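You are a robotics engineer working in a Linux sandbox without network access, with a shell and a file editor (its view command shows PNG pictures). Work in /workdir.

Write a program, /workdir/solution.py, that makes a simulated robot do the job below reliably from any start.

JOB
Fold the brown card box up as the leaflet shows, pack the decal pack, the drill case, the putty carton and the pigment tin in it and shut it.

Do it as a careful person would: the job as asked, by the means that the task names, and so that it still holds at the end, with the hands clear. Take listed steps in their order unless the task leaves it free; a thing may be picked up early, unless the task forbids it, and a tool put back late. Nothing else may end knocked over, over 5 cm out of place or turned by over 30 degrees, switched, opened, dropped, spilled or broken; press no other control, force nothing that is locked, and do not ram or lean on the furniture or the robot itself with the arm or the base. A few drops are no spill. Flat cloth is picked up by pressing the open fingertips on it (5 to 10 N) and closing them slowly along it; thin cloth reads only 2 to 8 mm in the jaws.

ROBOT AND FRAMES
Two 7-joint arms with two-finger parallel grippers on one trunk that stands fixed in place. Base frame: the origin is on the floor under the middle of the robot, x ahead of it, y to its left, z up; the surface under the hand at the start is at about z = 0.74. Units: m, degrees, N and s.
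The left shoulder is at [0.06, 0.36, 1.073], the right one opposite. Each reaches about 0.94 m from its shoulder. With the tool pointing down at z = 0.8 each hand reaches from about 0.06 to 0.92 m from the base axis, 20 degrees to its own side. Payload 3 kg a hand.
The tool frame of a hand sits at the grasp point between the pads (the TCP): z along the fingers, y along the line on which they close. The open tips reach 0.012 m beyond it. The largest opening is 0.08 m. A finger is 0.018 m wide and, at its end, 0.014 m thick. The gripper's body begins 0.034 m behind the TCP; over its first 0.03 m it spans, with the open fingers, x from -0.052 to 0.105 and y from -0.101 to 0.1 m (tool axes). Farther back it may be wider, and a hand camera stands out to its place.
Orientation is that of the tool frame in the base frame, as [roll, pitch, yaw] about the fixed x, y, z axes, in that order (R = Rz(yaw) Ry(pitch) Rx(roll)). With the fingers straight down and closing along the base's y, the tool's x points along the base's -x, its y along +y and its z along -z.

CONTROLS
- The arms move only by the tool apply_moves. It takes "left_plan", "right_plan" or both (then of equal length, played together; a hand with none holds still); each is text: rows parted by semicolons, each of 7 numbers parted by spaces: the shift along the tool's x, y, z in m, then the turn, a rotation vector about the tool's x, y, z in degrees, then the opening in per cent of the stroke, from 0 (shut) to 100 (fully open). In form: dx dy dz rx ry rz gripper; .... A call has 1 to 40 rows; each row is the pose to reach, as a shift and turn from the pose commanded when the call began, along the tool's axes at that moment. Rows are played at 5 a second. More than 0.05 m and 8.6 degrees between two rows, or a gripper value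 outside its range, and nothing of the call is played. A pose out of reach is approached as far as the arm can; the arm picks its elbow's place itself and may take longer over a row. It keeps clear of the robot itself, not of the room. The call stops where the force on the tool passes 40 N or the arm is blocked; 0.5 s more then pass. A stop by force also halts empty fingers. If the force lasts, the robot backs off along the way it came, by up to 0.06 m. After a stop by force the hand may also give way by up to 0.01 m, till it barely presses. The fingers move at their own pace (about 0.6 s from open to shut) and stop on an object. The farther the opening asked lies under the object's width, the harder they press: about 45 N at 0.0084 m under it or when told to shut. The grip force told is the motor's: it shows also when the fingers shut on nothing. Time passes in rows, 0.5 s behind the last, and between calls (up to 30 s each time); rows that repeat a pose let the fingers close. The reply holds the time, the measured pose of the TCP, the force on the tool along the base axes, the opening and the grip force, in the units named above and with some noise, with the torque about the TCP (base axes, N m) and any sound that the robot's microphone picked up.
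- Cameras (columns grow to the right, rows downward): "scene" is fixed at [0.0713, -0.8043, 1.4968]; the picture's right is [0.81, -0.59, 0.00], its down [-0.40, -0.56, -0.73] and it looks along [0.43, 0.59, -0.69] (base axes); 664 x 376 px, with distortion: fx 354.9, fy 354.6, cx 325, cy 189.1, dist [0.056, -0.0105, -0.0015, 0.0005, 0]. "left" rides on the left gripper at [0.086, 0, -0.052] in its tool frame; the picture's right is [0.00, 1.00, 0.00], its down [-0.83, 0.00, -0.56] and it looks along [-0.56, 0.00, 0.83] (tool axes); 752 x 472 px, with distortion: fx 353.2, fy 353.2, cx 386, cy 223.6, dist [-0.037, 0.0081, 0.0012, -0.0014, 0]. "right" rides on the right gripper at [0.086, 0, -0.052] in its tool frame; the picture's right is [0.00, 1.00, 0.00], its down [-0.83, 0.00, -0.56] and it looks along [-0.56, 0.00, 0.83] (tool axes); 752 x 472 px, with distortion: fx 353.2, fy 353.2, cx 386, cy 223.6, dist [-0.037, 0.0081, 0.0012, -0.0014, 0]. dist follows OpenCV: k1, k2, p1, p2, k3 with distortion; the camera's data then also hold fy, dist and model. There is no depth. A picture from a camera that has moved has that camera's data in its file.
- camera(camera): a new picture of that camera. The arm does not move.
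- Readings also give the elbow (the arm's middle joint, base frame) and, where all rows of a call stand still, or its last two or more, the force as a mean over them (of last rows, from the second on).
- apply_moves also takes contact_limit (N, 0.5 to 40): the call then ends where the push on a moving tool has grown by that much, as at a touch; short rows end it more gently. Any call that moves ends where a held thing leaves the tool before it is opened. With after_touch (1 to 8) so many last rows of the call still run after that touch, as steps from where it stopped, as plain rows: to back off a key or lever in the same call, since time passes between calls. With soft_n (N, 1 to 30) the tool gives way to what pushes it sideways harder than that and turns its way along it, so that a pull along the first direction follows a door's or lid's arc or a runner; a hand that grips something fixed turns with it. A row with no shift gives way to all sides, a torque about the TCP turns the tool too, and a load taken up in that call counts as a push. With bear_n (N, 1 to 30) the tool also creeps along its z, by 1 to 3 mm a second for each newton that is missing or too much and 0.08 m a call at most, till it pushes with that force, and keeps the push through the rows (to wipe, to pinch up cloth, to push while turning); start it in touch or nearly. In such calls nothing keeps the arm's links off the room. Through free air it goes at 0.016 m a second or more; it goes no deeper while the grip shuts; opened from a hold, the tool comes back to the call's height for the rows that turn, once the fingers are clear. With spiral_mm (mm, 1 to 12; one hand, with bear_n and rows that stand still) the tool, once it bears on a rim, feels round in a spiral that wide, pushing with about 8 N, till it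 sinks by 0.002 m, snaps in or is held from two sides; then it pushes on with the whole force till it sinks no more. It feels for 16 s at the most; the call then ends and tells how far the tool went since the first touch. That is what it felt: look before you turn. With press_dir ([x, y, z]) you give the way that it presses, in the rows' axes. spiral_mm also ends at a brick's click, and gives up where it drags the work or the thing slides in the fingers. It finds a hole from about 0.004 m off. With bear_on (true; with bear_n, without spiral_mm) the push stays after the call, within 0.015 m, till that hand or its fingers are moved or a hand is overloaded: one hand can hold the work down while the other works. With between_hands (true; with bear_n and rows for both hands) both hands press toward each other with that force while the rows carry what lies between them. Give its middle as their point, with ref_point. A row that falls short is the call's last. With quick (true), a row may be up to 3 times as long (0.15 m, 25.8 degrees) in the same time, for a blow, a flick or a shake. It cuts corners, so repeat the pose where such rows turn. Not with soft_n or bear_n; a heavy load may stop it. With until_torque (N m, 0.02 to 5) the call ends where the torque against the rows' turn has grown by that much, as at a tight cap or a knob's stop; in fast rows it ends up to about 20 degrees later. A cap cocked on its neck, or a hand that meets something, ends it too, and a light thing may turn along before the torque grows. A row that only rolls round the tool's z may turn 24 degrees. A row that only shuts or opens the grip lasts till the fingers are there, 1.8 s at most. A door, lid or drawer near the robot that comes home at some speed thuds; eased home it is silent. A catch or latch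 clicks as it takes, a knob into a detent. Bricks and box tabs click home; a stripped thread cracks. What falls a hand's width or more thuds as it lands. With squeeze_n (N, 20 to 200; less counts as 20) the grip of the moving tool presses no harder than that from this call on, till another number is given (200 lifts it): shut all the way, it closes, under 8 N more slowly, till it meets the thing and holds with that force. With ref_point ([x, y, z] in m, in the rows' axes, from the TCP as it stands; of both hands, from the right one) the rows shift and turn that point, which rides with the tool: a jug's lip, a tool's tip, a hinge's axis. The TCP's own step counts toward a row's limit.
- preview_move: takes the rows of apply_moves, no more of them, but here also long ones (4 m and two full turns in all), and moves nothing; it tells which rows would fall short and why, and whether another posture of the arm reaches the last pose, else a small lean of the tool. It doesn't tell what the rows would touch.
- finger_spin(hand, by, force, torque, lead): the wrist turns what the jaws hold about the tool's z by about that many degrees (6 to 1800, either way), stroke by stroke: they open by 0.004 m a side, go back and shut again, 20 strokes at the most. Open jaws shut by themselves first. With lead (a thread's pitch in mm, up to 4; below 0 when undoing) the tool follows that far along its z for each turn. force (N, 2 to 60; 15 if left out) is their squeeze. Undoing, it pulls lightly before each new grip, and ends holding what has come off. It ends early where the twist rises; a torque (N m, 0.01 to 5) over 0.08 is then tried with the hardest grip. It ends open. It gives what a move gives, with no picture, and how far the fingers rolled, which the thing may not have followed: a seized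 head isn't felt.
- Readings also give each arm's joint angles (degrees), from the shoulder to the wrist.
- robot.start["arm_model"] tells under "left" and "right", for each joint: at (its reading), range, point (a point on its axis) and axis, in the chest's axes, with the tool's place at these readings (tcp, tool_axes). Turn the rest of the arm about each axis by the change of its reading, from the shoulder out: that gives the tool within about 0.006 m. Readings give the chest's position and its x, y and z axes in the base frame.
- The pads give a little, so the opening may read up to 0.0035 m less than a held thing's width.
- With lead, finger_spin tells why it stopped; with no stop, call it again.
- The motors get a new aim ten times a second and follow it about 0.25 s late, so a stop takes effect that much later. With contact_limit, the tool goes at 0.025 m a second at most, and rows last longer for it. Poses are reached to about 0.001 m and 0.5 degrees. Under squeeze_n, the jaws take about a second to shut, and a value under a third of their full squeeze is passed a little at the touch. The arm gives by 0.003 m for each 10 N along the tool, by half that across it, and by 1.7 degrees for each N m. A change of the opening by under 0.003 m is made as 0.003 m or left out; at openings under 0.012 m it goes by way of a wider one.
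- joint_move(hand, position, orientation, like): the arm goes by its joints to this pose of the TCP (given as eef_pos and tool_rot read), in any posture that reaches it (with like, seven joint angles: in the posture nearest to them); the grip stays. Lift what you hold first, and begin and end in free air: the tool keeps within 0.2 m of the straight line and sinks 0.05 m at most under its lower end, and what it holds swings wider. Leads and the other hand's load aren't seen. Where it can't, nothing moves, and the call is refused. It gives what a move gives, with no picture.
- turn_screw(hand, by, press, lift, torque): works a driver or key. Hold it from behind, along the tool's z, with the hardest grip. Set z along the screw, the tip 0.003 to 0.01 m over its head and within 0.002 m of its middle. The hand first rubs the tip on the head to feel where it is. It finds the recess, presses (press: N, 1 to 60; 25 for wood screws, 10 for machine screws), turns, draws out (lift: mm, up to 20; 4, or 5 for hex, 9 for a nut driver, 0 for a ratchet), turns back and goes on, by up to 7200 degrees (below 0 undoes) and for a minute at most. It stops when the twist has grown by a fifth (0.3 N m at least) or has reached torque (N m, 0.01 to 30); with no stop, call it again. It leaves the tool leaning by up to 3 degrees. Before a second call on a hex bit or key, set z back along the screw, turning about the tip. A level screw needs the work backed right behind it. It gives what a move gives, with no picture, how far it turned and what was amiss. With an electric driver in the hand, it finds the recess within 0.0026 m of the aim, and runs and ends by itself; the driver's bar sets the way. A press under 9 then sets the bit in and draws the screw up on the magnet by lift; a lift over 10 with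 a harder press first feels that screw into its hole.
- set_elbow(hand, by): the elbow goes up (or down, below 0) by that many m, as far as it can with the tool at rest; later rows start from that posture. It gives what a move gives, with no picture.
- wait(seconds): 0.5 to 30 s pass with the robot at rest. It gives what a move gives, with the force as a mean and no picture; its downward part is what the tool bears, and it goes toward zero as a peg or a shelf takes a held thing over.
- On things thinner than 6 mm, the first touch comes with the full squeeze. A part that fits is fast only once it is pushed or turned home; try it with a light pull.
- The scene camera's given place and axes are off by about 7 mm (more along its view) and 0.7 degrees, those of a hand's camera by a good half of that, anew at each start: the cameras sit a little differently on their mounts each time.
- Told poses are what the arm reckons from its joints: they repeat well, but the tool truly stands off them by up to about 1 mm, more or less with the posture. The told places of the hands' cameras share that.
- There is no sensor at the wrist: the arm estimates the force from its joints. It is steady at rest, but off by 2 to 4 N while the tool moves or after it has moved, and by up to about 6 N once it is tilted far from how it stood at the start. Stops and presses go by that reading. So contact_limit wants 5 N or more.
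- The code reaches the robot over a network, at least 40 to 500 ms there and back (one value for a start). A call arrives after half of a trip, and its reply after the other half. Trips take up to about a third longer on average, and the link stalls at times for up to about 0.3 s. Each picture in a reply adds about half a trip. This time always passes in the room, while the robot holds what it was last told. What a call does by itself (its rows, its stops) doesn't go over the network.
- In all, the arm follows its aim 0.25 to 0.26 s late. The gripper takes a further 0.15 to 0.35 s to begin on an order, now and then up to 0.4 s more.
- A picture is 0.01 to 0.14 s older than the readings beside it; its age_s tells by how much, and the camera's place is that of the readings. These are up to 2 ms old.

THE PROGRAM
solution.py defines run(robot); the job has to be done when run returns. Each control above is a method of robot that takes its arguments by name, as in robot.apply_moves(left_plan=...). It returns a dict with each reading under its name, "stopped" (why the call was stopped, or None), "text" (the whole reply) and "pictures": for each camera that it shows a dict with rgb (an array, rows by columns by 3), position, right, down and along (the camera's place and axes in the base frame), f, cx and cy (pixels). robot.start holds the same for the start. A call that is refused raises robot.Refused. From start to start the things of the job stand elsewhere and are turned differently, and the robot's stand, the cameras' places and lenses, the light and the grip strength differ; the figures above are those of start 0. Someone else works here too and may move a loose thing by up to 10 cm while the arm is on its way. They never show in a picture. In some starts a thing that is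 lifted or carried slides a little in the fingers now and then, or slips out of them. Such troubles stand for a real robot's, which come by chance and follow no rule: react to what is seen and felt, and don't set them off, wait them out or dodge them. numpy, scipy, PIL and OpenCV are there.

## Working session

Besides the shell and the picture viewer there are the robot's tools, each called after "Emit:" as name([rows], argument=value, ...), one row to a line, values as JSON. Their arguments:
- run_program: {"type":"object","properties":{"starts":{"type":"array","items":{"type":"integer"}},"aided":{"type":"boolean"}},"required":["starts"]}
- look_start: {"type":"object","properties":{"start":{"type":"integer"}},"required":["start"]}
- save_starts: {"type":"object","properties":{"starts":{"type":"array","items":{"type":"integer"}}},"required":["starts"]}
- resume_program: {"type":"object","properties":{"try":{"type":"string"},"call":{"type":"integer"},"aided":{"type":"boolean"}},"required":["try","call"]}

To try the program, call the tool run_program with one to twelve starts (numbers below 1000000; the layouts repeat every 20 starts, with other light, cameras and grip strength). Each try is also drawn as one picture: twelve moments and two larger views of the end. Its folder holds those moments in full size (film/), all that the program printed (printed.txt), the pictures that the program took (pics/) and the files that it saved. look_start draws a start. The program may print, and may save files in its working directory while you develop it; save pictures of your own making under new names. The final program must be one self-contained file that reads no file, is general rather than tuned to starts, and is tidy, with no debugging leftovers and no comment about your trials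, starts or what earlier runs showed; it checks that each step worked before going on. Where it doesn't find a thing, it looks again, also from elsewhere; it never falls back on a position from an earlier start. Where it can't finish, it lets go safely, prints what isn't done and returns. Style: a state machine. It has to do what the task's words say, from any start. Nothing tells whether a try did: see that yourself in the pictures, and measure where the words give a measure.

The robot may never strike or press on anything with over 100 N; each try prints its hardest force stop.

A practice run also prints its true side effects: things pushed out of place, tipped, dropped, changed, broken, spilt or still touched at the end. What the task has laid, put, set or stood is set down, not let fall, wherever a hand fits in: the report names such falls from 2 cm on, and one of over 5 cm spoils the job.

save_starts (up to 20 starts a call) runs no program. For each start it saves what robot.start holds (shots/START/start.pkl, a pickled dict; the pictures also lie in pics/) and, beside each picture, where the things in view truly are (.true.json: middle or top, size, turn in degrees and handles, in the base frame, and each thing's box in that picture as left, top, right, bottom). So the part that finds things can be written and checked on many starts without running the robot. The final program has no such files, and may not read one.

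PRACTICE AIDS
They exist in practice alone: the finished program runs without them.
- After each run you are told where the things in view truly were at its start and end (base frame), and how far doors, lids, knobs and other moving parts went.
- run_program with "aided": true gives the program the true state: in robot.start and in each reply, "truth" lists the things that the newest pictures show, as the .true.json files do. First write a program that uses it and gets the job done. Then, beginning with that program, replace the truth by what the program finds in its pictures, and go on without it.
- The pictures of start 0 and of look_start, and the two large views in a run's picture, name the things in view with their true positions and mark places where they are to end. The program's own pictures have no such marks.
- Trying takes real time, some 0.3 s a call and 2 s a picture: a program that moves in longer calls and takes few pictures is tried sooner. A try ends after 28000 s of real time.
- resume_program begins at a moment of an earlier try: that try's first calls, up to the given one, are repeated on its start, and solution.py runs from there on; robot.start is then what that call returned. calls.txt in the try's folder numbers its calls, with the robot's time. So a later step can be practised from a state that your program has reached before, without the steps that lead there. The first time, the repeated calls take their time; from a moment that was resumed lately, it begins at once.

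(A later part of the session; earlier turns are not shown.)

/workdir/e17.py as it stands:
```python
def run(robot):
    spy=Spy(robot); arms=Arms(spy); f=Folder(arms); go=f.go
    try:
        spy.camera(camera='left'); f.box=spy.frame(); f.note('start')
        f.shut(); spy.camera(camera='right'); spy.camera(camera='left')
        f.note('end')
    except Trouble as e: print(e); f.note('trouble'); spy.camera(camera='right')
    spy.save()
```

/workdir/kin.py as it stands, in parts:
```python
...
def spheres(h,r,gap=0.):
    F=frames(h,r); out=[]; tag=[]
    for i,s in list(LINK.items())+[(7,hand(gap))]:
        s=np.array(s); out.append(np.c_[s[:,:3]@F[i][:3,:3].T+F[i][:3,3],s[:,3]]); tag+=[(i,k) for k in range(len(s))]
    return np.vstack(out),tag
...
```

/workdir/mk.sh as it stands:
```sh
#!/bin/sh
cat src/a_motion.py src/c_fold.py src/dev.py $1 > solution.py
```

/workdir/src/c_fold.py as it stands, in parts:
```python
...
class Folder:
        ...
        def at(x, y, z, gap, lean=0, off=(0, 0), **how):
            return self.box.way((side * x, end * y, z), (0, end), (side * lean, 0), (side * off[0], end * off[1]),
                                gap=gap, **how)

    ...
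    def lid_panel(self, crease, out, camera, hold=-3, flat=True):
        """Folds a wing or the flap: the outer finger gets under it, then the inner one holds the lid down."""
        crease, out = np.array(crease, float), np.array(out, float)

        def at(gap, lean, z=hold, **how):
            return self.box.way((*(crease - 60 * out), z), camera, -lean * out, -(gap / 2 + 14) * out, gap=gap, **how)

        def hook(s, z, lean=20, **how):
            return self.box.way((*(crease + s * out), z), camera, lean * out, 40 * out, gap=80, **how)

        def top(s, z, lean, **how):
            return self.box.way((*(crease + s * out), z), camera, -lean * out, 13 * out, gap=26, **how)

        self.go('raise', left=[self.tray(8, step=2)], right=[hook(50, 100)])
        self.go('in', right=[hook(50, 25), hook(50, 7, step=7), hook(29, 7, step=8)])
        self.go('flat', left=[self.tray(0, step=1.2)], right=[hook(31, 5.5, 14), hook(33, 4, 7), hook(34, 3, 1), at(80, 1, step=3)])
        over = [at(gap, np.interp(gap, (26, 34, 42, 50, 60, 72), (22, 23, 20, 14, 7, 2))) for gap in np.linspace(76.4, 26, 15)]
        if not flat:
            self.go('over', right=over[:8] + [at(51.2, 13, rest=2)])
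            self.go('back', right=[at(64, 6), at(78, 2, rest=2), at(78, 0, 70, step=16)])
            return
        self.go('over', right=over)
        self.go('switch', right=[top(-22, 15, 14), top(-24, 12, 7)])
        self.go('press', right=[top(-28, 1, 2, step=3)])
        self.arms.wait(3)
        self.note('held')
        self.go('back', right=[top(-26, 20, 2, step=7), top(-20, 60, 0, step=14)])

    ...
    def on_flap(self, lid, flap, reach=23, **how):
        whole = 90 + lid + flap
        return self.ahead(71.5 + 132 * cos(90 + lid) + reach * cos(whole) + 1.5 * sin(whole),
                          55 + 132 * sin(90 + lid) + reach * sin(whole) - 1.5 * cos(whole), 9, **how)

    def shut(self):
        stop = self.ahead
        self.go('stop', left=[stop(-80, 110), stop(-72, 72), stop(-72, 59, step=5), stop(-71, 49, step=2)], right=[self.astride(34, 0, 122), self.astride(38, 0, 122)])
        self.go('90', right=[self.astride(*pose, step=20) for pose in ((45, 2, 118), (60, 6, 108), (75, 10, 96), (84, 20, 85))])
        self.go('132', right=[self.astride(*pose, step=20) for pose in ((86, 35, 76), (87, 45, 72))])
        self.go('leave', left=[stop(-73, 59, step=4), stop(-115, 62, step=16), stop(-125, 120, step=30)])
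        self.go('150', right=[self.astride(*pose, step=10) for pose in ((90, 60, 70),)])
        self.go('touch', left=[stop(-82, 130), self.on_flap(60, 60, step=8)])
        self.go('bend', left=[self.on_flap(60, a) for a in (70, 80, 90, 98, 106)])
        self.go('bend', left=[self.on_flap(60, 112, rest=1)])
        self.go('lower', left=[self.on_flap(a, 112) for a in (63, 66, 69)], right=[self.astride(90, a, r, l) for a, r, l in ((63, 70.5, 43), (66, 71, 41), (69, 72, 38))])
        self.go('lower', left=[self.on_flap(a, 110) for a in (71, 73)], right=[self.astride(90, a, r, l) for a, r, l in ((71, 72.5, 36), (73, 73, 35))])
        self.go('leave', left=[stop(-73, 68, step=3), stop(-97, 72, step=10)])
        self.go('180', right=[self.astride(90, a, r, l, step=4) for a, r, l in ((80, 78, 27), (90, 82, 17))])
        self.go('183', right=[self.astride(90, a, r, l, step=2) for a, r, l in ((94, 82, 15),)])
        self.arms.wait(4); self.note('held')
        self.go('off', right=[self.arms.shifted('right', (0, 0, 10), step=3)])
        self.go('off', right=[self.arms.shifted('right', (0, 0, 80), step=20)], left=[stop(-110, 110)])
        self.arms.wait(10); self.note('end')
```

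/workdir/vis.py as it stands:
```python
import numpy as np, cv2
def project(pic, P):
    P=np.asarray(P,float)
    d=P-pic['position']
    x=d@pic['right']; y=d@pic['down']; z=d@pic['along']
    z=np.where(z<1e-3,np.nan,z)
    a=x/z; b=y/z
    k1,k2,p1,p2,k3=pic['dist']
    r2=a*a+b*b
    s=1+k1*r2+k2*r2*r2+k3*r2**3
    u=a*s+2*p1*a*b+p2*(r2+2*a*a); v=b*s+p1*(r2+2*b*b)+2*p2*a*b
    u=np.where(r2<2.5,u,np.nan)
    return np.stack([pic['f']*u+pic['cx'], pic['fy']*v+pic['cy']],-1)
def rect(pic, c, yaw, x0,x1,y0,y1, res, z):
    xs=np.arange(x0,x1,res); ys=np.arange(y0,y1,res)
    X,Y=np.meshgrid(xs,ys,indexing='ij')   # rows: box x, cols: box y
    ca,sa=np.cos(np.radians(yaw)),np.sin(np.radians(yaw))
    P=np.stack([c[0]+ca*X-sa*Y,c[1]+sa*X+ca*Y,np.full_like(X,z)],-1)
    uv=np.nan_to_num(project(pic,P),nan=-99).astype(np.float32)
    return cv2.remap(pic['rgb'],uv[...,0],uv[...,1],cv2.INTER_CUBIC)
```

View /workdir/runs/053_start13/film.png

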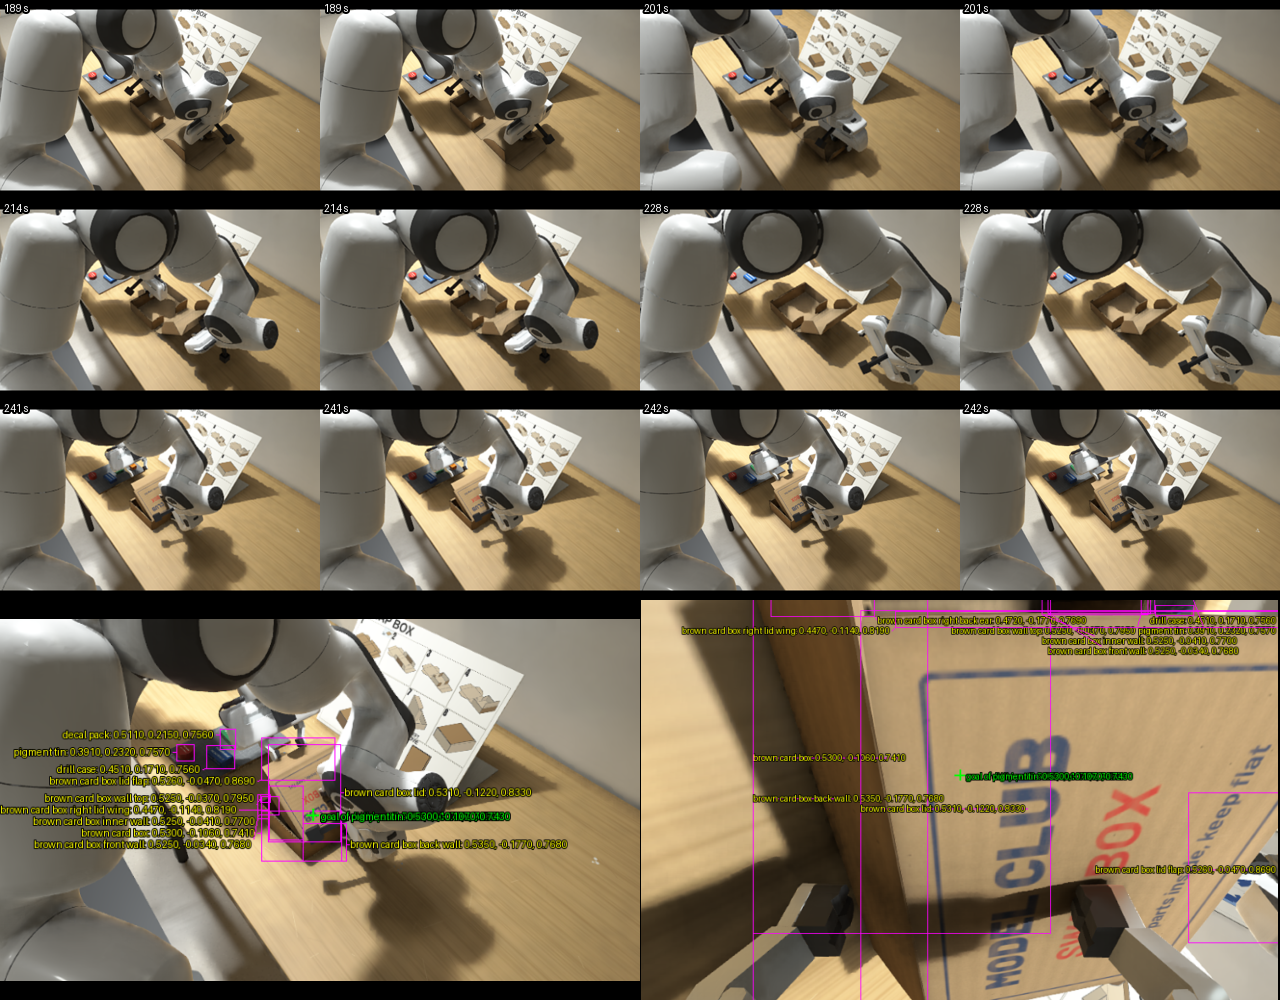

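```bash
cd /workdir; cat kin.py; python3 - <<'E'
import pickle,numpy as np,kin
v=pickle.load(open('runs/053_start13/views.pkl','rb'))
for p in v:
    st=p['state']; ql=np.array(st['left_joint angles']); qr=np.array(st['right_joint angles'])
    print(ql,qr,st['left_elbow'],st['right_elbow'])
    A,ta=kin.spheres('left',ql,.05); B,tb=kin.spheres('right',qr,.08)
    d=np.linalg.norm(A[:,None,:3]-B[None,:,:3],axis=2)-A[:,3,None]-B[None,:,3]
    i,j=np.unravel_index(d.argmin(),d.shape); print(d[i,j],ta[i],tb[j],A[i],B[j], (B[:,2]-B[:,3]).min())
E
```

```text
import numpy as np
from scipy.spatial.transform import Rotation as Rot
A=[0,0,0,0.0825,-0.0825,0,0.088]; D=[0.333,0,0.316,0,0.384,0,0]; AL=np.radians([0,-90,90,90,-90,90,90])
LO=np.array([-164,-99,-164,6,-164,-33,-209.]); HI=np.array([164,99,164,174,164,179,119.])
def std(h,r):
    s=1 if h=='right' else -1
    return np.radians([s*r[0],r[1],s*r[2],-r[3],s*r[4],180-r[5],s*r[6]+45])
SG={h:np.array([s,1,s,-1,s,-1,s]) for h,s in(('right',1),('left',-1))}
def frames(h,r):
    q=std(h,r); T=np.eye(4); T[:3,3]=(0.06,-0.36 if h=='right' else 0.36,0.74); out=[]
    for i in range(7):
        c,s,ca,sa=np.cos(q[i]),np.sin(q[i]),np.cos(AL[i]),np.sin(AL[i])
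        T=T@np.array([[c,-s,0,A[i]],[s*ca,c*ca,-sa,-sa*D[i]],[s*sa,c*sa,ca,ca*D[i]],[0,0,0,1]]); out.append(T)
    c=s=np.sqrt(.5)
    out.append(T@np.array([[-c,-s,0,0],[s,-c,0,0],[0,0,1,0.207],[0,0,0,1]]))
    return out
def fk(h,r):
    T=frames(h,r)[-1]; return T[:3,3],T[:3,:3]
def logm(R):
    w=np.array([R[2,1]-R[1,2],R[0,2]-R[2,0],R[1,0]-R[0,1]])/2; s=np.linalg.norm(w); c=(np.trace(R)-1)/2
    if s<1e-9: return w
    return w*np.arctan2(s,c)/s
REST=np.array([0,0,0,110,0,70,-45.])
def ik(h,p,R,r0,it=40,pull=0.15):
    r=np.array(r0,float)
    for k in range(it):
        F=frames(h,r); T=F[-1]
        e=np.r_[p-T[:3,3],0.3*logm(R@T[:3,:3].T)]
        if k>3 and np.linalg.norm(e)<1e-4: break
        Z=np.array([f[:3,2] for f in F[:7]]); O=np.array([f[:3,3] for f in F[:7]])
        J=np.vstack([np.cross(Z,T[:3,3]-O).T,0.3*Z.T])*SG[h]
        u=(2*r-LO-HI)/(HI-LO)
        grad=-pull*(u**7*3+0.1*np.radians(r-REST)*np.array([0,0,1,0,1,0,0])) if k<it-15 else np.zeros(7)
        free=np.ones(7)
        for _ in range(3):
            Jf=J*free; Ji=Jf.T@np.linalg.inv(Jf@Jf.T+1e-5*np.eye(6))
            dq=Ji@e+free*(grad-Ji@(Jf@grad))
            bad=((r>=HI-1e-6)&(dq>0))|((r<=LO+1e-6)&(dq<0))
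            if not bad.any(): break
            free[bad]=0
        m=np.abs(dq).max()
        if m>0.25: dq*=0.25/m
        r=np.clip(r+np.degrees(dq),LO,HI)
    p1,R1=fk(h,r)
    return r,np.linalg.norm(np.r_[p-p1,0.3*logm(R@R1.T)])
def seg(a,b,r,n): return [(*(np.array(a)+(np.array(b)-np.array(a))*t),r) for t in np.linspace(0,1,n)]
LINK={2:seg((0,0,-.22),(0,0,-.07),.06,4)+[(0.0825,0.04,0,.06)],3:seg((0,0,-.05),(0,0,.05),.06,3)+seg((-.0825,.03,0),(-.0825,.1,0),.058,2),
      4:seg((0,0,-.26),(0,0,-.2),.058,2)+seg((0,.05,-.19),(0,.08,-.13),.04,2)+seg((0,.085,-.10),(0,.085,-.03),.03,3)+[(0,.075,0,.054)],
      5:seg((0,0,-.0),(0,0,.012),.046,2)+[(0.044,0,0,.046)]+seg((.088,-.02,0),(.088,.04,0),.044,3),
      6:seg((0,0,.05),(0,0,.075),.044,2)}
def hand(gap=0.):
    s=[]
    for z in(-.054,-.075,-.093): s+=seg((0,-.081,z),(0,.081,z),.021,10)
    s+=[(-.038,0,-.056,.017),(-.038,0,-.068,.017),(.091,0,-.063,.019)]+seg((.03,0,-.09),(.075,0,-.072),.008,4)
    s+=[(0,-.07,-.135,.022),(0,-.05,-.14,.024),(0,.07,-.115,.012)]
    for q in(-1,1): s+=[(0,q*(gap/2+.007),.004,.009),(0,q*(gap/2+.011),-.008,.009),(0,q*(gap/2+.016),-.022,.011)]
    return s
def spheres(h,r,gap=0.):
    F=frames(h,r); out=[]; tag=[]
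    for i,s in list(LINK.items())+[(7,hand(gap))]:
        s=np.array(s); out.append(np.c_[s[:,:3]@F[i][:3,:3].T+F[i][:3,3],s[:,3]]); tag+=[(i,k) for k in range(len(s))]
    return np.vstack(out),tag
def clearance(rl,rr,gl=0,gr=0):
    a,ta=spheres('left',rl,gl); b,tb=spheres('right',rr,gr)
    d=np.linalg.norm(a[:,None,:3]-b[None,:,:3],axis=2)-a[:,3,None]-b[None,:,3]
    i,j=np.unravel_index(d.argmin(),d.shape); return d[i,j],ta[i],tb[j]
[ 40.4  20.   -3.9 122.4   2.1  37.7  39. ] [ 12.2  30.1 -36.8 119.7  57.6  77.3 -64.2] [0.205, 0.2439, 1.3419] [0.2812, -0.3629, 1.313]
0.3233097391637158 (7, 0) (7, 43) [ 0.52624305 -0.06172414  0.9350358   0.021     ] [ 0.55265376 -0.41091837  0.88819956  0.009     ] 0.8127394501966206
[-23.1  39.6  58.1 132.1   6.8   5.2 -70.4] [ 33.1  26.8 -21.4 130.4  81.1  54.5 -58.2] [0.3041, 0.388, 1.2891] [0.2528, -0.2702, 1.32]
0.10372474106542594 (7, 40) (7, 43) [ 0.4912753  -0.02165044  0.87476857  0.009     ] [ 0.53087569 -0.13164084  0.84084463  0.009     ] 0.7652037101735488
```

```bash
cd /workdir; python3 - <<'E'
s=open('src/c_fold.py').read()
s=s.replace("stop(-115, 62, step=16), stop(-125, 120, step=30)]","stop(-115, 62, step=16), stop(-130, 150, step=30)]")
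s=s.replace("left=[stop(-82, 130), self.on_flap(60, 60, step=8)]","left=[stop(-76, 145), self.on_flap(60, 55, step=8)]")
s=s.replace("for a in (70, 80, 90, 98, 106)]","for a in (66, 77, 88, 98, 106)]")
s=s.replace("over[:8] + [at(51.2, 13, rest=2)]","over[:9] + [at(43, 19, rest=2)]").replace("right=[at(64, 6), at(78, 2, rest=2)","right=[at(54, 11), at(66, 5), at(78, 2, rest=1)")
open('src/c_fold.py','w').write(s)
E
./mk.sh e17.py; python3 mock.py 13 | grep MOCK
```

```text
(no output)
```

Emit:
resume_program(try="runs/052_start13", call=93, aided=true)

```text
start 13: the program ran to its end; ended at 272 s after 20 calls; force stops 0; side effects: none; picture: runs/054_start13/film.png
truly, at the start (base frame, m): brown card box middle [0.528, -0.108, 0.741], turned -176.0 degrees; decal pack middle [0.511, 0.215, 0.756], turned -90.0 degrees; brown card box inside top [0.528, -0.11, 0.743], turned -176.0 degrees; drill case middle [0.451, 0.171, 0.756], turned -81.0 degrees; putty carton middle [0.58, 0.21, 0.757], turned -83.0 degrees; pigment tin middle [0.391, 0.232, 0.757], turned -86.0 degrees; supplies board middle [0.488, 0.204, 0.744], turned -86.0 degrees; brown card box left side middle [0.646, -0.099, 0.741], turned to -0.0 degrees (shut 90.0, open 0.0); box leaflet middle [0.838, -0.03, 0.873], turned -86.0 degrees; brown card box left back ear middle [0.653, -0.196, 0.741], turned to 0.0 degrees (shut 90.0, open 0.0); brown card box back wall middle [0.536, -0.206, 0.741], turned to -0.0 degrees (shut 90.0, open 0.0); brown card box left front ear middle [0.638, -0.001, 0.741], turned to -0.0 degrees (shut 90.0, open 0.0); brown card box left lid wing middle [0.65, -0.293, 0.741], turned to 0.0 degrees (shut 90.0, open 0.0); brown card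 box inner wall middle [0.516, 0.049, 0.741], turned to -0.0 degrees (shut 90.0, open 0.0); brown card box front wall middle [0.52, -0.01, 0.741], turned to -0.0 degrees (shut 90.0, open 0.0); brown card box lid middle [0.543, -0.299, 0.741], turned to 0.0 degrees (shut 90.0, open 0.0)
truly, at the end (base frame, m): brown card box middle [0.53, -0.104, 0.741], turned -176.0 degrees; decal pack middle [0.511, 0.215, 0.756], turned -90.0 degrees; drill case middle [0.451, 0.171, 0.756], turned -81.0 degrees; putty carton middle [0.58, 0.21, 0.757], turned -83.0 degrees; pigment tin middle [0.391, 0.232, 0.757], turned -86.0 degrees; brown card box wall top middle [0.525, -0.036, 0.795], turned to 80.4 degrees (shut 90.0, open 0.0); brown card box front wall middle [0.525, -0.032, 0.768], turned to 89.6 degrees (shut 90.0, open 0.0); brown card box lid middle [0.53, -0.111, 0.792], turned to 94.3 degrees (shut 90.0, open 0.0); brown card box inner wall middle [0.525, -0.039, 0.77], turned to 98.9 degrees (shut 90.0, open 0.0); brown card box lid flap middle [0.525, -0.044, 0.767], turned to 85.3 degrees (shut 90.0, open 0.0); brown card box right front ear middle [0.463, -0.04, 0.768], turned to 89.6 degrees (shut 90.0, open 0.0); brown card box back wall middle [0.535, -0.177, 0.768], turned to 87.8 degrees (shut 90.0, open 0.0); brown card box right back ear middle [0.472, -0.177, 0.768], turned to 89.8 degrees (shut 90.0, open 0.0); brown card box right lid wing middle [0.446, -0.115, 0.772], turned to 98.9 degrees (shut 90.0, open 0.0); brown card box left lid wing middle [0.614, -0.103, 0.772], turned to 99.0 degrees (shut 90.0, open 0.0); brown card box right side middle [0.438, -0.111, 0.768], turned to 89.7 degrees (shut 90.0, open 0.0)
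truly, parts that move: brown card box left side turns from 90 (shut) to 0 (open) degrees: -0 at the start, -0 to 88.8 on the way, 88.8 at the end; brown card box left back ear turns from 90 (shut) to 0 (open) degrees: 0 at the start, 0 to 94 on the way, 89.8 at the end; brown card box back wall turns from 90 (shut) to 0 (open) degrees: -0 at the start, -0 to 90.6 on the way, 87.8 at the end; brown card box left front ear turns from 90 (shut) to 0 (open) degrees: -0 at the start, -0 to -0 on the way, -0 at the end; brown card box left lid wing turns from 90 (shut) to 0 (open) degrees: 0 at the start, 0 to 99.5 on the way, 99 at the end; brown card box inner wall turns from 90 (shut) to 0 (open) degrees: -0 at the start, -0 to 99.3 on the way, 98.9 at the end; brown card box front wall turns from 90 (shut) to 0 (open) degrees: -0 at the start, -0 to 90.4 on the way, 89.6 at the end; brown card box lid turns from 90 (shut) to 0 (open) degrees: 0 at the start, 0 to 94.3 on the way, 94.3 at the end
#1 228s start l[0 -132 130] g36/0 F[-1 2 2] r[-2 327 109] g80/0 F[-2 0 0] S+=89 S-=89 ef+=90 F=90 T=80 I=99 w+=99 w-=100 fl=40 | box [0 0 1] 0.0 lid [-1 161 81]
#2 233s stop l[0 -71 56] g50/0 F[2 -2 18] r[0 249 71] g80/0 F[-2 0 0] | box [0 -1 1] 0.0 lid [-1 159 82]
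#3 236s 90 r[0 96 107] g80/0 F[-2 2 1] eb+=93 B=91 L=9 | box [0 -1 2] 0.0 lid [-1 60 120]
#4 237s 132 r[0 62 78] g80/0 F[-2 0 3] eb-=94 L=38 | box [-1 -1 1] 0.0 lid [-1 29 107]
#5 240s leave l[1 -130 150] g50/0 F[0 2 -1] | box [0 -2 1] 0.0 lid [0 28 107]
#6 241s 150 r[0 47 61] g80/0 F[-1 1 3] L=56 | box [0 -4 1] 0.0 lid [-1 12 91]
#7 243s touch l[0 -71 107] g50/0 F[-1 1 1] L=61 fl=55 | box [-1 2 1] 0.0 lid [-1 14 86]
#8 245s bend l[0 -58 94] g50/0 F[-1 -4 3] r[-1 49 60] g80/0 F[-2 4 0] eb+=89 eb-=89 B=85 L=68 fl=85 | box [-1 2 1] 0.0 lid [-1 19 85]
#9 246s bend l[-1 -56 94] g50/0 F[1 -4 3] fl=92 | box [-1 2 1] 0.0 lid [-1 19 85]
#10 247s lower l[-1 -61 74] g50/0 F[0 -2 2] r[0 45 56] g80/0 F[-2 5 0] B=86 L=73 fl=99 | box [-1 1 1] 0.0 lid [-1 15 78]
#11 248s lower l[-1 -63 65] g50/0 F[0 -2 2] r[0 43 54] g80/0 F[-1 4 3] L=76 fl=98 | box [0 1 1] 0.0 lid [0 13 75]
#12 250s leave l[1 -97 72] g50/0 F[-1 2 -2] r[0 42 54] g80/0 F[-2 1 3] fl=94 | box [0 -1 1] 0.0 lid [0 11 75]
#13 252s 180 r[0 35 47] g80/0 F[-3 0 3] B=88 L=91 fl=89 | box [-1 -8 1] 0.0 lid [0 -1 57]
#14 253s 183 r[-1 35 43] g80/0 F[-2 1 4] L=94 fl=85 | box [-1 -8 1] 0.0 lid [0 -1 52]
#15 258s held | box [-1 -8 1] 0.0 lid [0 -1 52]
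#16 259s off r[0 35 51] g80/0 F[-2 1 -1] | box [-1 -8 1] 0.0 lid [0 -1 52]
#17 261s off l[0 -110 110] g50/0 F[0 2 -2] r[1 36 131] g80/0 F[-3 0 1] | box [-1 -8 1] 0.0 lid [0 -1 52]
#18 271s end | box [-1 -8 1] 0.0 lid [0 -1 52]
#20 271s end | box [-1 -8 1] 0.0 lid [0 -1 52]
```

```bash
cd /workdir; cat map.py; python3 - <<'E'
import pickle
L=pickle.load(open('layouts.pkl','rb'))
for s in range(20):
    d=L[s]; o='%2d'%s
    for n in('brown card box','supplies board','box leaflet'):
        t=d.get(n); o+=' | %s'%(' '.join('%5.0f'%v for v in(1000*t['centre'][0],1000*t['centre'][1],t['yaw'])) if t else '?')
    o+=' '+str([n for n in d if 'brown' not in n and n not in('supplies board','box leaflet','decal pack','drill case','putty carton','pigment tin')])
    print(o)
E
```

```text
import json,numpy as np,cv2,pickle
from vis import project
ims=[]; L={}
for s in range(20):
    T={}
    for c in('scene','left','right'):
        for t in json.load(open(f'shots/{s}/pics/000_{c}.true.json'))['things']: T[t['name']]=t
    L[s]=T
    d=pickle.load(open(f'shots/{s}/start.pkl','rb'))
    res=0.004
    X,Y=np.meshgrid(np.arange(1.05,0.05,-res),np.arange(0.55,-0.85,-res),indexing='ij')
    uv=np.nan_to_num(project(d['pictures']['scene'],np.stack([X,Y,0*X+.74],-1)),nan=-9).astype(np.float32)
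    im=cv2.remap(d['pictures']['scene']['rgb'],uv[...,0],uv[...,1],1)[...,::-1].copy()
    px=lambda p:(int((0.55-p[1])/res),int((1.05-p[0])/res))
    def poly(t,pts,col):
        a=np.radians(t['yaw']); R=np.array([[np.cos(a),-np.sin(a)],[np.sin(a),np.cos(a)]])
        cv2.polylines(im,[np.array([px(R@p+t['centre'][:2]) for p in pts])],True,col,1)
    for n in('box leaflet','supplies board'):
        if n in T:
            a,b=np.array(T[n]['size'][:2])/2; poly(T[n],[(a,b),(-a,b),(-a,-b),(a,-b)],(255,0,0))
    h=[(86,-185),(86,-127),(144,-127),(144,127),(87,127),(132,185),(132,236),(87,252),(70,302)]
    poly(T['brown card box'],np.array(h+[(-x,y) for x,y in h[::-1]])/1000,(0,0,255))
    for y in(.36,-.36): cv2.circle(im,px((.06,y)),int(.3/res),(0,255,0),1)
    cv2.putText(im,str(s),(5,20),0,.7,(0,255,255),2); ims.append(im)
    print(s,T['brown card box']['centre'],T['brown card box']['yaw'],T.get('box leaflet',{}).get('centre'),T.get('box leaflet',{}).get('yaw'))
pickle.dump(L,open('layouts.pkl','wb'))
cv2.imwrite('v/a.png',np.vstack([np.hstack(ims[i:i+4]) for i in range(0,20,4)]))
 0 |   416  -226   166 | ? |   741  -312   -81 ['folded blue t-shirt']
 1 |   464  -259  -153 |   482    58   -97 | ? ['folded blue t-shirt']
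 2 |   481  -178   160 |   506   242    33 |   815  -153   -90 []
 3 |   437  -297    -8 | ? |   800  -192   -82 ['folded blue t-shirt']
 4 |   448  -187   165 |   597   126   -86 |   779  -271   -77 []
 5 |   502  -159   161 |   468   132   -68 |   792   -78   -74 []
 6 |   510  -171  -178 |   449   113    89 |   820  -217   -81 []
 7 |   478  -149  -168 | ? | ? []
 8 |   523  -211  -160 |   514   158   -91 |   831  -121   -77 ['folded blue t-shirt']
 9 |   402   -30  -156 |   442   300   170 |   745  -150   -99 ['folded blue t-shirt']
10 |   436  -179  -178 |   603   160   -93 |   872  -152   -97 ['folded blue t-shirt']
11 |   358   -60  -176 |   473   243    74 | ? ['folded blue t-shirt']
12 |   593  -223   163 |   591   179    -3 | ? []
13 |   528  -108  -176 |   488   204   -86 |   838   -30   -86 []
14 |   549  -284  -169 |   516   162    18 | ? []
15 |   457  -275   172 |   454    92   -90 | ? []
16 |   445  -175   152 |   509   192    81 | ? ['folded blue t-shirt']
17 |   479  -196  -170 |   464   163   -97 |   778  -129  -101 ['folded blue t-shirt']
18 |   689  -217   145 |   627   167   175 | ? []
19 |   419  -207   166 |   441   151    -3 | ? []
```

```bash
cd /workdir; cat vis.py; cat lib.py | head -80; cat e7.py e10.py; cat sheet.py
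```

```text
import numpy as np, cv2
def project(pic, P):
    P=np.asarray(P,float)
    d=P-pic['position']
    x=d@pic['right']; y=d@pic['down']; z=d@pic['along']
    z=np.where(z<1e-3,np.nan,z)
    a=x/z; b=y/z
    k1,k2,p1,p2,k3=pic['dist']
    r2=a*a+b*b
    s=1+k1*r2+k2*r2*r2+k3*r2**3
    u=a*s+2*p1*a*b+p2*(r2+2*a*a); v=b*s+p1*(r2+2*b*b)+2*p2*a*b
    u=np.where(r2<2.5,u,np.nan)
    return np.stack([pic['f']*u+pic['cx'], pic['fy']*v+pic['cy']],-1)
def rect(pic, c, yaw, x0,x1,y0,y1, res, z):
    xs=np.arange(x0,x1,res); ys=np.arange(y0,y1,res)
    X,Y=np.meshgrid(xs,ys,indexing='ij')   # rows: box x, cols: box y
    ca,sa=np.cos(np.radians(yaw)),np.sin(np.radians(yaw))
    P=np.stack([c[0]+ca*X-sa*Y,c[1]+sa*X+ca*Y,np.full_like(X,z)],-1)
    uv=np.nan_to_num(project(pic,P),nan=-99).astype(np.float32)
    return cv2.remap(pic['rgb'],uv[...,0],uv[...,1],cv2.INTER_CUBIC)
import numpy as np, pickle, json, cv2
from scipy.spatial.transform import Rotation as Rot
np.set_printoptions(precision=4, suppress=True, linewidth=160)
CAM = np.array([0.086, 0, -0.052])
RC = Rot.from_matrix(np.array([[0,1,0],[-0.827,0,-0.562],[-0.562,0,0.827]]).T).as_matrix()
def unit(v):
    v=np.asarray(v,float); return v/np.linalg.norm(v)
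def rot(axis,deg): return Rot.from_rotvec(unit(axis)*np.radians(deg)).as_matrix()
def look(c, t, right):
    a = unit(np.array(t)-np.array(c))
    x = np.array(right,float); x = unit(x-a*(x@a))
    R = np.stack([x, np.cross(a,x), a],1) @ RC.T
    return np.array(c)-R@CAM, R
def frame(z,x):
    z=unit(z); x=np.array(x,float); x=unit(x-z*(x@z)); return np.stack([x,np.cross(z,x),z],1)
class Rig:
    def __init__(s, robot):
        s.robot=robot; s.r=robot.start; s.cmd={}; s.g={}; s.T={}; s.pics=[]
        for h in ('left','right'):
            s.cmd[h]=s.pose(h); s.g[h]=min(100,s.r[h+'_finger_gap']/0.0008)
            if s.g[h]<3: s.g[h]=0
        s.note(s.r)
    def note(s,r):
        s.seen=[]
        if 'left_eef_pos' in r: s.r=r
        for t in r.get('truth',[]): 
            n=t['name'].replace('brown card box ','')
            s.T[n]=t; s.seen.append(n)
    def pose(s,h):
        return np.array(s.r[h+'_eef_pos']), Rot.from_euler('xyz', s.r[h+'_tool_rot'], degrees=True).as_matrix()
    def force(s,h): return np.array(s.r[h+'_ft_force'])
    def sync(s,h): s.cmd[h]=s.pose(h)
    def dense(s,h,way,step,turn):
        p0,R0=s.cmd[h]; g0=s.g[h]; out=[]
        for w in way:
            p,R=w[0],w[1]; g=w[2] if len(w)>2 and w[2] is not None else g0
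            v=Rot.from_matrix(R0.T@R).as_rotvec()
            n=int(max(np.linalg.norm(p-p0)/step,np.degrees(np.linalg.norm(v))/turn)-1e-6)+1
            for k in range(1,n+1): out.append((p0+(p-p0)*k/n,R0@Rot.from_rotvec(v*k/n).as_matrix(),g))
            p0,R0,g0=p,R,g
        return out
    def go(s, step=0.035, turn=7.5, sync=False, opts={}, **ways):
        rows={h:s.dense(h,w,step,turn) for h,w in ways.items()}
        n=max(len(v) for v in rows.values())
        for h in rows: rows[h]+= [rows[h][-1]]*(n-len(rows[h]))
        for i in range(0,n,40):
            a={}
            for h in rows:
                p0,R0=s.cmd[h]
                a[h+'_plan']=';'.join('%.5f %.5f %.5f %.3f %.3f %.3f %.1f'%(*(R0.T@(p-p0)),*Rot.from_matrix(R0.T@R).as_rotvec(degrees=True),g) for p,R,g in rows[h][i:i+40])
            r=s.robot.apply_moves(**a,**opts); s.note(r)
            for h in rows:
                l=rows[h][i:i+40][-1]; s.cmd[h]=l[:2]; s.g[h]=l[2]
            extra=[l for l in r['text'].split('\n') if not l.startswith(('time_s','left_','right_','chest','left joints','right joints'))]
            short=[l for l in extra if 'out of reach' in l]
            extra=[l for l in extra if 'changed by as much' not in l and 'stops so far' not in l]
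            if extra: print('   >>',[l[:230] for l in extra])
            if r['stopped'] or short:
                for h in rows: s.sync(h)
                return r['stopped'] or short[0]
        for h in rows:
            e=np.linalg.norm(s.pose(h)[0]-s.cmd[h][0])
            if e>0.02: print('   off',h,s.pose(h)[0]-s.cmd[h][0], s.r[h+'_joint angles'])
            if sync: s.sync(h)
    def cam(s,c):
        r=s.robot.camera(camera=c); s.note(r); p=dict(r['pictures'][c]); p['cam']=c
        p['state']={k:v for k,v in s.r.items() if k not in('pictures','text')}; p['truth']=r.get('truth')
        s.pics.append(p); return p
    def save(s): pickle.dump(s.pics,open('views.pkl','wb'))
    def ang(s): return {n:s.T[n]['now'] for n in s.seen if 'now' in s.T[n]}
class Box:
    def __init__(s,c,yaw):
        s.o=np.array([c[0],c[1],0.74]); s.R=rot((0,0,1),yaw)
    def P(s,x,y,z): return s.o+s.R@np.array([x,y,z])/1000
    def L(s,p): return s.R.T@(np.array(p)-s.o)*1000
    def at(s,pt,R,off=(0,0,12),g=None):
        Rw=s.R@R
        return (s.P(*pt)-Rw@np.array(off)/1000,Rw,g)

def lean(dirn,deg,x):
def run(robot):
    spy=Spy(robot); arms=Arms(spy); f=Folder(arms); B=f.box=spy.frame(); go=f.go
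    try:
        go('hover',left=[f.hover('left',-145,90,15)],right=[B.way((120,-20,150),(0,1),gap=80)]); arms.settle(*HANDS)
        go('hold',left=f.press('left',-145,15))
        for side in (1,-1): f.side_wall(side)
        if spy.T['left side']['now']<50: raise Trouble('wall')
        for hand in ('right','left'):
          for side in (-1,1):
            sweep,pinch,back=f.ear(hand,side)
            if hand=='right' and side<0: go('e90',**{hand:sweep[:9]}); go('e100',**{hand:sweep[9:]}); go('g40',**{hand:pinch[:2]}); go('pinch',**{hand:pinch[2:]})
            else: go('pinch',**{hand:sweep+pinch})
            arms.wait(3); go('back',**{hand:back})
          if hand=='right':
            go('over',right=[f.hover('right',160,60)]); arms.settle('right')
            go('hold',right=f.press('right',160))
            go('free',left=f.let_go('left',90)); arms.settle('left'); spy.camera(camera='left'); f.box=spy.frame()
        go('aside',left=[f.box.way((0,-170,110),(0,-1),gap=80)]); spy.camera(camera='left'); f.note('ears'); f.box=spy.frame()
        f.front_wall()
    except Trouble as e: print(e); f.note('trouble'); spy.camera(camera='left')
    spy.save()
def run(robot):
    spy=Spy(robot); arms=Arms(spy); f=Folder(arms); spy.camera(camera='scene'); B=f.box=spy.frame(); go=f.go
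    try:
        f.inner_wall()
    except Trouble as e: print(e); f.note('trouble'); spy.camera(camera='left')
    spy.save()
import sys,glob,pickle,cv2,numpy as np
d=sorted(glob.glob('runs/%03d_*'%int(sys.argv[1])))[0]
v=pickle.load(open(d+'/views.pkl','rb'))
idx=[int(a) for a in sys.argv[2].split(',')] if len(sys.argv)>2 and sys.argv[2]!='a' else list(range(len(v)))
sc=float(sys.argv[3]) if len(sys.argv)>3 else 0.66
n=max(1,int(1510//(752*sc))); ims=[]
for i in idx:
    im=cv2.resize(v[i]['rgb'][...,::-1],(int(752*sc),int(472*sc)),interpolation=cv2.INTER_AREA if sc<1 else cv2.INTER_CUBIC)
    cv2.putText(im,'%d %s %s'%(i%len(v),v[i]['cam'],v[i].get('tag','')),(4,16),0,.5,(0,255,255),1); ims.append(im)
n=min(n,len(ims))
while len(ims)%n: ims.append(ims[0]*0)
cv2.imwrite('v/a.png',np.vstack([np.hstack(ims[i:i+n]) for i in range(0,len(ims),n)]))
```

```bash
cd /workdir; python3 map.py >/dev/null; python3 - <<'E'
import pickle
for s in (1,2,4,5,6,7,8,9):
    v=pickle.load(open(f'runs/015_start{s}/views.pkl','rb'))
    if s==1:
        for p in v: print(p['cam'],(p['position']*1000).round(0),p['along'].round(2),p['right'].round(2))
    T={t['name']:t for p in v for t in (p['truth'] or [])}
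    print(s,[(n,T[n]['centre'],T[n]['yaw']) for n in T if n in('supplies board','box leaflet') or 'shirt' in n])
E
tail -25 runs/015_start1/solution.py
```

```text
right [ 469. -250. 1269.] [ 0.  0. -1.] [-0.  1.  0.]
left [ 470.  200. 1270.] [-0.  0. -1.] [0. 1. 0.]
scene [   2. -861. 1388.] [ 0.47  0.69 -0.55] [ 0.83 -0.56  0.  ]
right [ 480. -294. 1100.] [ 0. -0. -1.] [ 0.01  1.   -0.  ]
left [ 481.  107. 1104.] [-0.   -0.13 -0.99] [ 0.01  0.99 -0.13]
right [ 465. -528. 1070.] [-0.    0.63 -0.78] [-1.  0.  0.]
left [ 444.  -48. 1050.] [ 0.06 -0.57 -0.82] [1.   0.03 0.05]
1 [('box leaflet', [0.791, -0.256, 0.873], -83.0), ('supplies board', [0.482, 0.058, 0.744], -97.0)]
2 [('supplies board', [0.506, 0.242, 0.744], 33.0)]
4 [('box leaflet', [0.779, -0.271, 0.873], -77.0), ('supplies board', [0.597, 0.126, 0.744], -86.0)]
5 [('supplies board', [0.468, 0.132, 0.744], -68.0)]
6 [('supplies board', [0.449, 0.113, 0.744], 89.0)]
7 [('supplies board', [0.428, 0.226, 0.744], 5.0)]
8 [('supplies board', [0.514, 0.158, 0.744], -91.0)]
9 [('box leaflet', [0.745, -0.15, 0.873], -99.0), ('supplies board', [0.442, 0.3, 0.744], 170.0)]
def lean(dirn,deg,x):
    d=np.array([dirn[0],dirn[1],0.]); a=np.radians(deg)
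    return frame(-d*np.sin(a)+np.array([0,0,-np.cos(a)]),x)
def cs(a): return np.cos(np.radians(a)),np.sin(np.radians(a))
def mkst(g,B):
    def st(tag,hs=('right','left')):
        b=g.T['brown card box']; o=tag
        for h in hs:
            p,R=g.pose(h); o+=' %s %s F%s'%(h[0],B.L(p+R@[0,0,0.012]).round(1),(B.R.T@g.force(h)).round(1))
        print(o,{k.replace('right','R').replace('left','L'):v for k,v in g.ang().items() if abs(v)>0.4},B.L(b['centre']).round(0),b['yaw'],b['tilt'] or '')
    return st
def run(robot):
    g=Rig(robot)
    g.go(right=[look((0.47,-0.25,1.27),(0.47,-0.25,0.74),(0,1,0))+(100,)],left=[look((0.47,0.2,1.27),(0.47,0.2,0.74),(0,1,0))+(100,)],sync=True,step=0.045,turn=8.3)
    g.cam('right'); g.cam('left'); g.cam('scene')
    t=g.T['brown card box']; B=Box(t['centre'],t['yaw'])
    c=B.P(0,40,0); b=np.array(g.T['supplies board']['centre'])
    g.go(right=[look(c+(0,0,0.36),c,(0,1,0))+(100,)],left=[look(b+(0,0.05,0.36),b,(0,1,0))+(100,)],sync=True,step=0.045,turn=8.3)
    g.cam('right'); g.cam('left')
    c=B.P(0,0,0)
    g.go(right=[look(c+(0,-0.27,0.33),c,(-1,0,0))+(100,)],sync=True,step=0.045,turn=8.3)
    g.go(left=[look(c+(-0.02,0.21,0.31),c,(1,0,0))+(100,)],sync=True,step=0.045,turn=8.3)
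    g.cam('right'); g.cam('left')
    print(g.r['time_s'])
    g.save()
```

View /workdir/v/a.png

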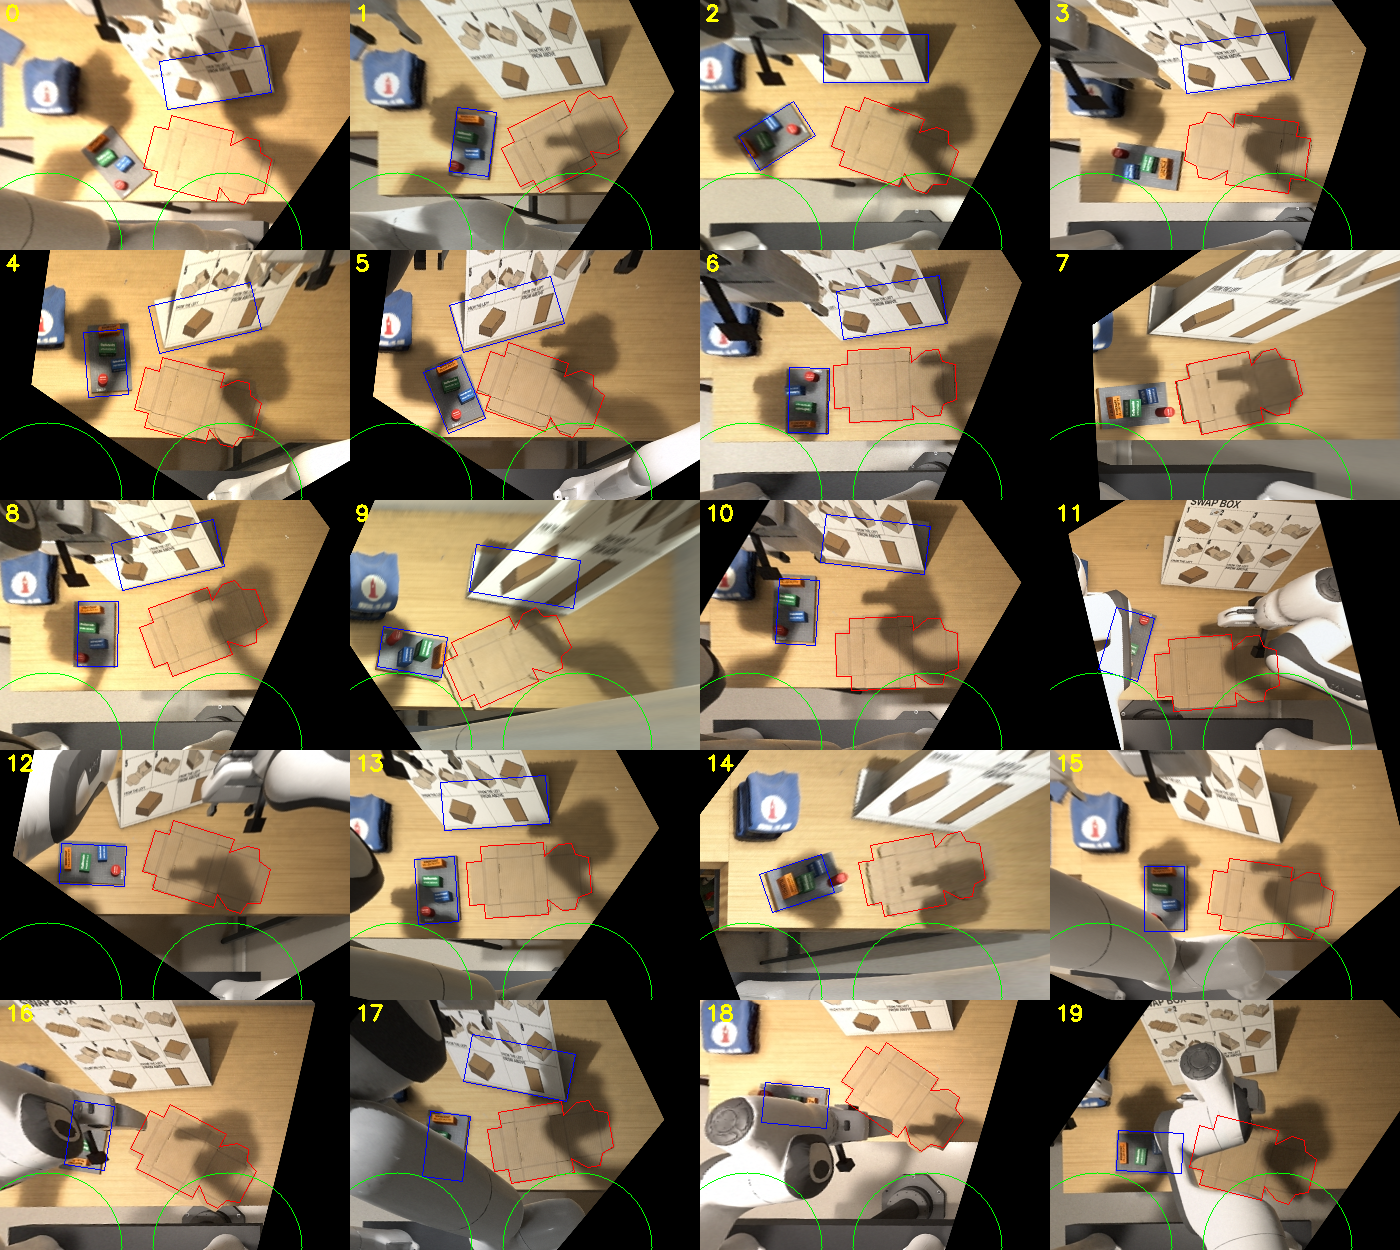

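```bash
cd /workdir; python3 - <<'E'
import pickle,cv2,numpy as np
ims=[]
for s in (1,4,7,9):
    v=pickle.load(open(f'runs/015_start{s}/views.pkl','rb'))
    ims.append(np.hstack([v[0]['rgb'],v[1]['rgb']])[...,::-1])
cv2.imwrite('v/a.png',np.vstack(ims[:3]))
for s in range(20):
    d=pickle.load(open(f'shots/{s}/start.pkl','rb')); print(s,d['left_eef_pos'],d['left_tool_rot'],d['right_eef_pos'],d['right_tool_rot'],d['chest position'],d['pictures']['right']['rgb'].shape,round(d['pictures']['right']['f']),round(d['pictures']['left']['f']))
E
```

```text
0 [0.6168, 0.1899, 1.0586] [-180.0, 0.0, -180.0] [0.6303, -0.282, 1.0167] [-180.0, 0.1, -180.0] [-0.0001, -0.0001, 1.073] (472, 752, 3) 353 353
1 [0.5792, 0.1372, 0.9949] [-179.9, 0.1, -179.9] [0.4629, -0.2322, 1.0721] [-180.0, 0.0, -180.0] [0.0002, 0.0001, 1.073] (472, 752, 3) 353 353
2 [0.5445, 0.3727, 1.0804] [-180.0, 0.0, -179.9] [0.5724, -0.1994, 1.0496] [-180.0, 0.0, -180.0] [0.0001, 0.0, 1.0729] (472, 752, 3) 353 353
3 [0.5994, 0.2367, 0.9903] [180.0, 0.0, -179.9] [0.5283, -0.2009, 0.9884] [-180.0, 0.0, -180.0] [-0.0001, 0.0002, 1.0728] (472, 752, 3) 353 353
4 [0.6356, 0.2023, 1.0557] [-180.0, 0.0, -179.9] [0.542, -0.2592, 1.0126] [-180.0, 0.0, -179.9] [0.0001, -0.0001, 1.0731] (472, 752, 3) 353 353
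5 [0.538, 0.2592, 1.0456] [-180.0, 0.1, -179.9] [0.6191, -0.2317, 0.9847] [-180.0, 0.0, -180.0] [0.0, 0.0002, 1.073] (472, 752, 3) 353 353
6 [0.4708, 0.2165, 1.0746] [-180.0, 0.1, 179.9] [0.5487, -0.2981, 1.0733] [-180.0, 0.0, 180.0] [0.0, -0.0, 1.073] (472, 752, 3) 353 353
7 [0.5972, 0.2838, 1.0746] [-180.0, 0.0, 179.9] [0.5113, -0.138, 0.9861] [180.0, 0.0, -180.0] [0.0, -0.0, 1.0729] (472, 752, 3) 353 353
8 [0.5185, 0.2453, 1.0255] [-180.0, 0.0, -179.9] [0.592, -0.2186, 1.0696] [180.0, 0.0, 180.0] [-0.0001, 0.0, 1.0731] (472, 752, 3) 353 353
9 [0.5301, 0.4524, 1.0224] [180.0, 0.1, 180.0] [0.6485, -0.0454, 1.0511] [-180.0, 0.0, -180.0] [-0.0001, -0.0, 1.073] (472, 752, 3) 353 353
10 [0.5947, 0.2879, 0.9893] [-180.0, 0.0, 180.0] [0.5886, -0.1329, 1.0019] [-180.0, 0.0, 180.0] [-0.0, 0.0002, 1.0731] (472, 752, 3) 353 353
11 [0.5191, 0.435, 0.9785] [-180.0, 0.0, -179.9] [0.4802, -0.0697, 0.9883] [-180.0, 0.0, -180.0] [-0.0, 0.0001, 1.0729] (472, 752, 3) 353 353
12 [0.5026, 0.2972, 1.0784] [-180.0, 0.0, 180.0] [0.5244, -0.1457, 1.0545] [-180.0, 0.0, -180.0] [-0.0001, -0.0, 1.0731] (472, 752, 3) 353 353
13 [0.4311, 0.2971, 0.9785] [-180.0, 0.0, 180.0] [0.6417, -0.1381, 1.0562] [-180.0, 0.0, 180.0] [-0.0001, -0.0001, 1.0731] (472, 752, 3) 353 353
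14 [0.5207, 0.1489, 1.0556] [-180.0, 0.0, -180.0] [0.5071, -0.2738, 1.0056] [179.9, 0.0, -179.9] [0.0, -0.0001, 1.0731] (472, 752, 3) 353 353
15 [0.5541, 0.1123, 0.9914] [-180.0, 0.0, -179.9] [0.5349, -0.2573, 1.0122] [180.0, 0.0, -180.0] [-0.0002, 0.0, 1.073] (472, 752, 3) 353 353
16 [0.5942, 0.3347, 0.9768] [180.0, 0.0, 180.0] [0.4834, -0.1729, 0.9979] [180.0, 0.1, -179.9] [0.0001, -0.0001, 1.073] (472, 752, 3) 353 353
17 [0.5444, 0.2933, 1.0147] [180.0, 0.0, -179.9] [0.5878, -0.1775, 1.0374] [180.0, 0.0, 180.0] [-0.0001, 0.0, 1.0731] (472, 752, 3) 353 353
18 [0.6258, 0.2272, 1.0506] [180.0, 0.0, -180.0] [0.5405, -0.2845, 0.9958] [180.0, 0.0, -179.9] [-0.0001, -0.0001, 1.0728] (472, 752, 3) 353 353
19 [0.56, 0.1739, 1.054] [-180.0, 0.0, -179.9] [0.5061, -0.2254, 1.0635] [-180.0, 0.0, -179.9] [0.0001, 0.0001, 1.073] (472, 752, 3) 353 353
```

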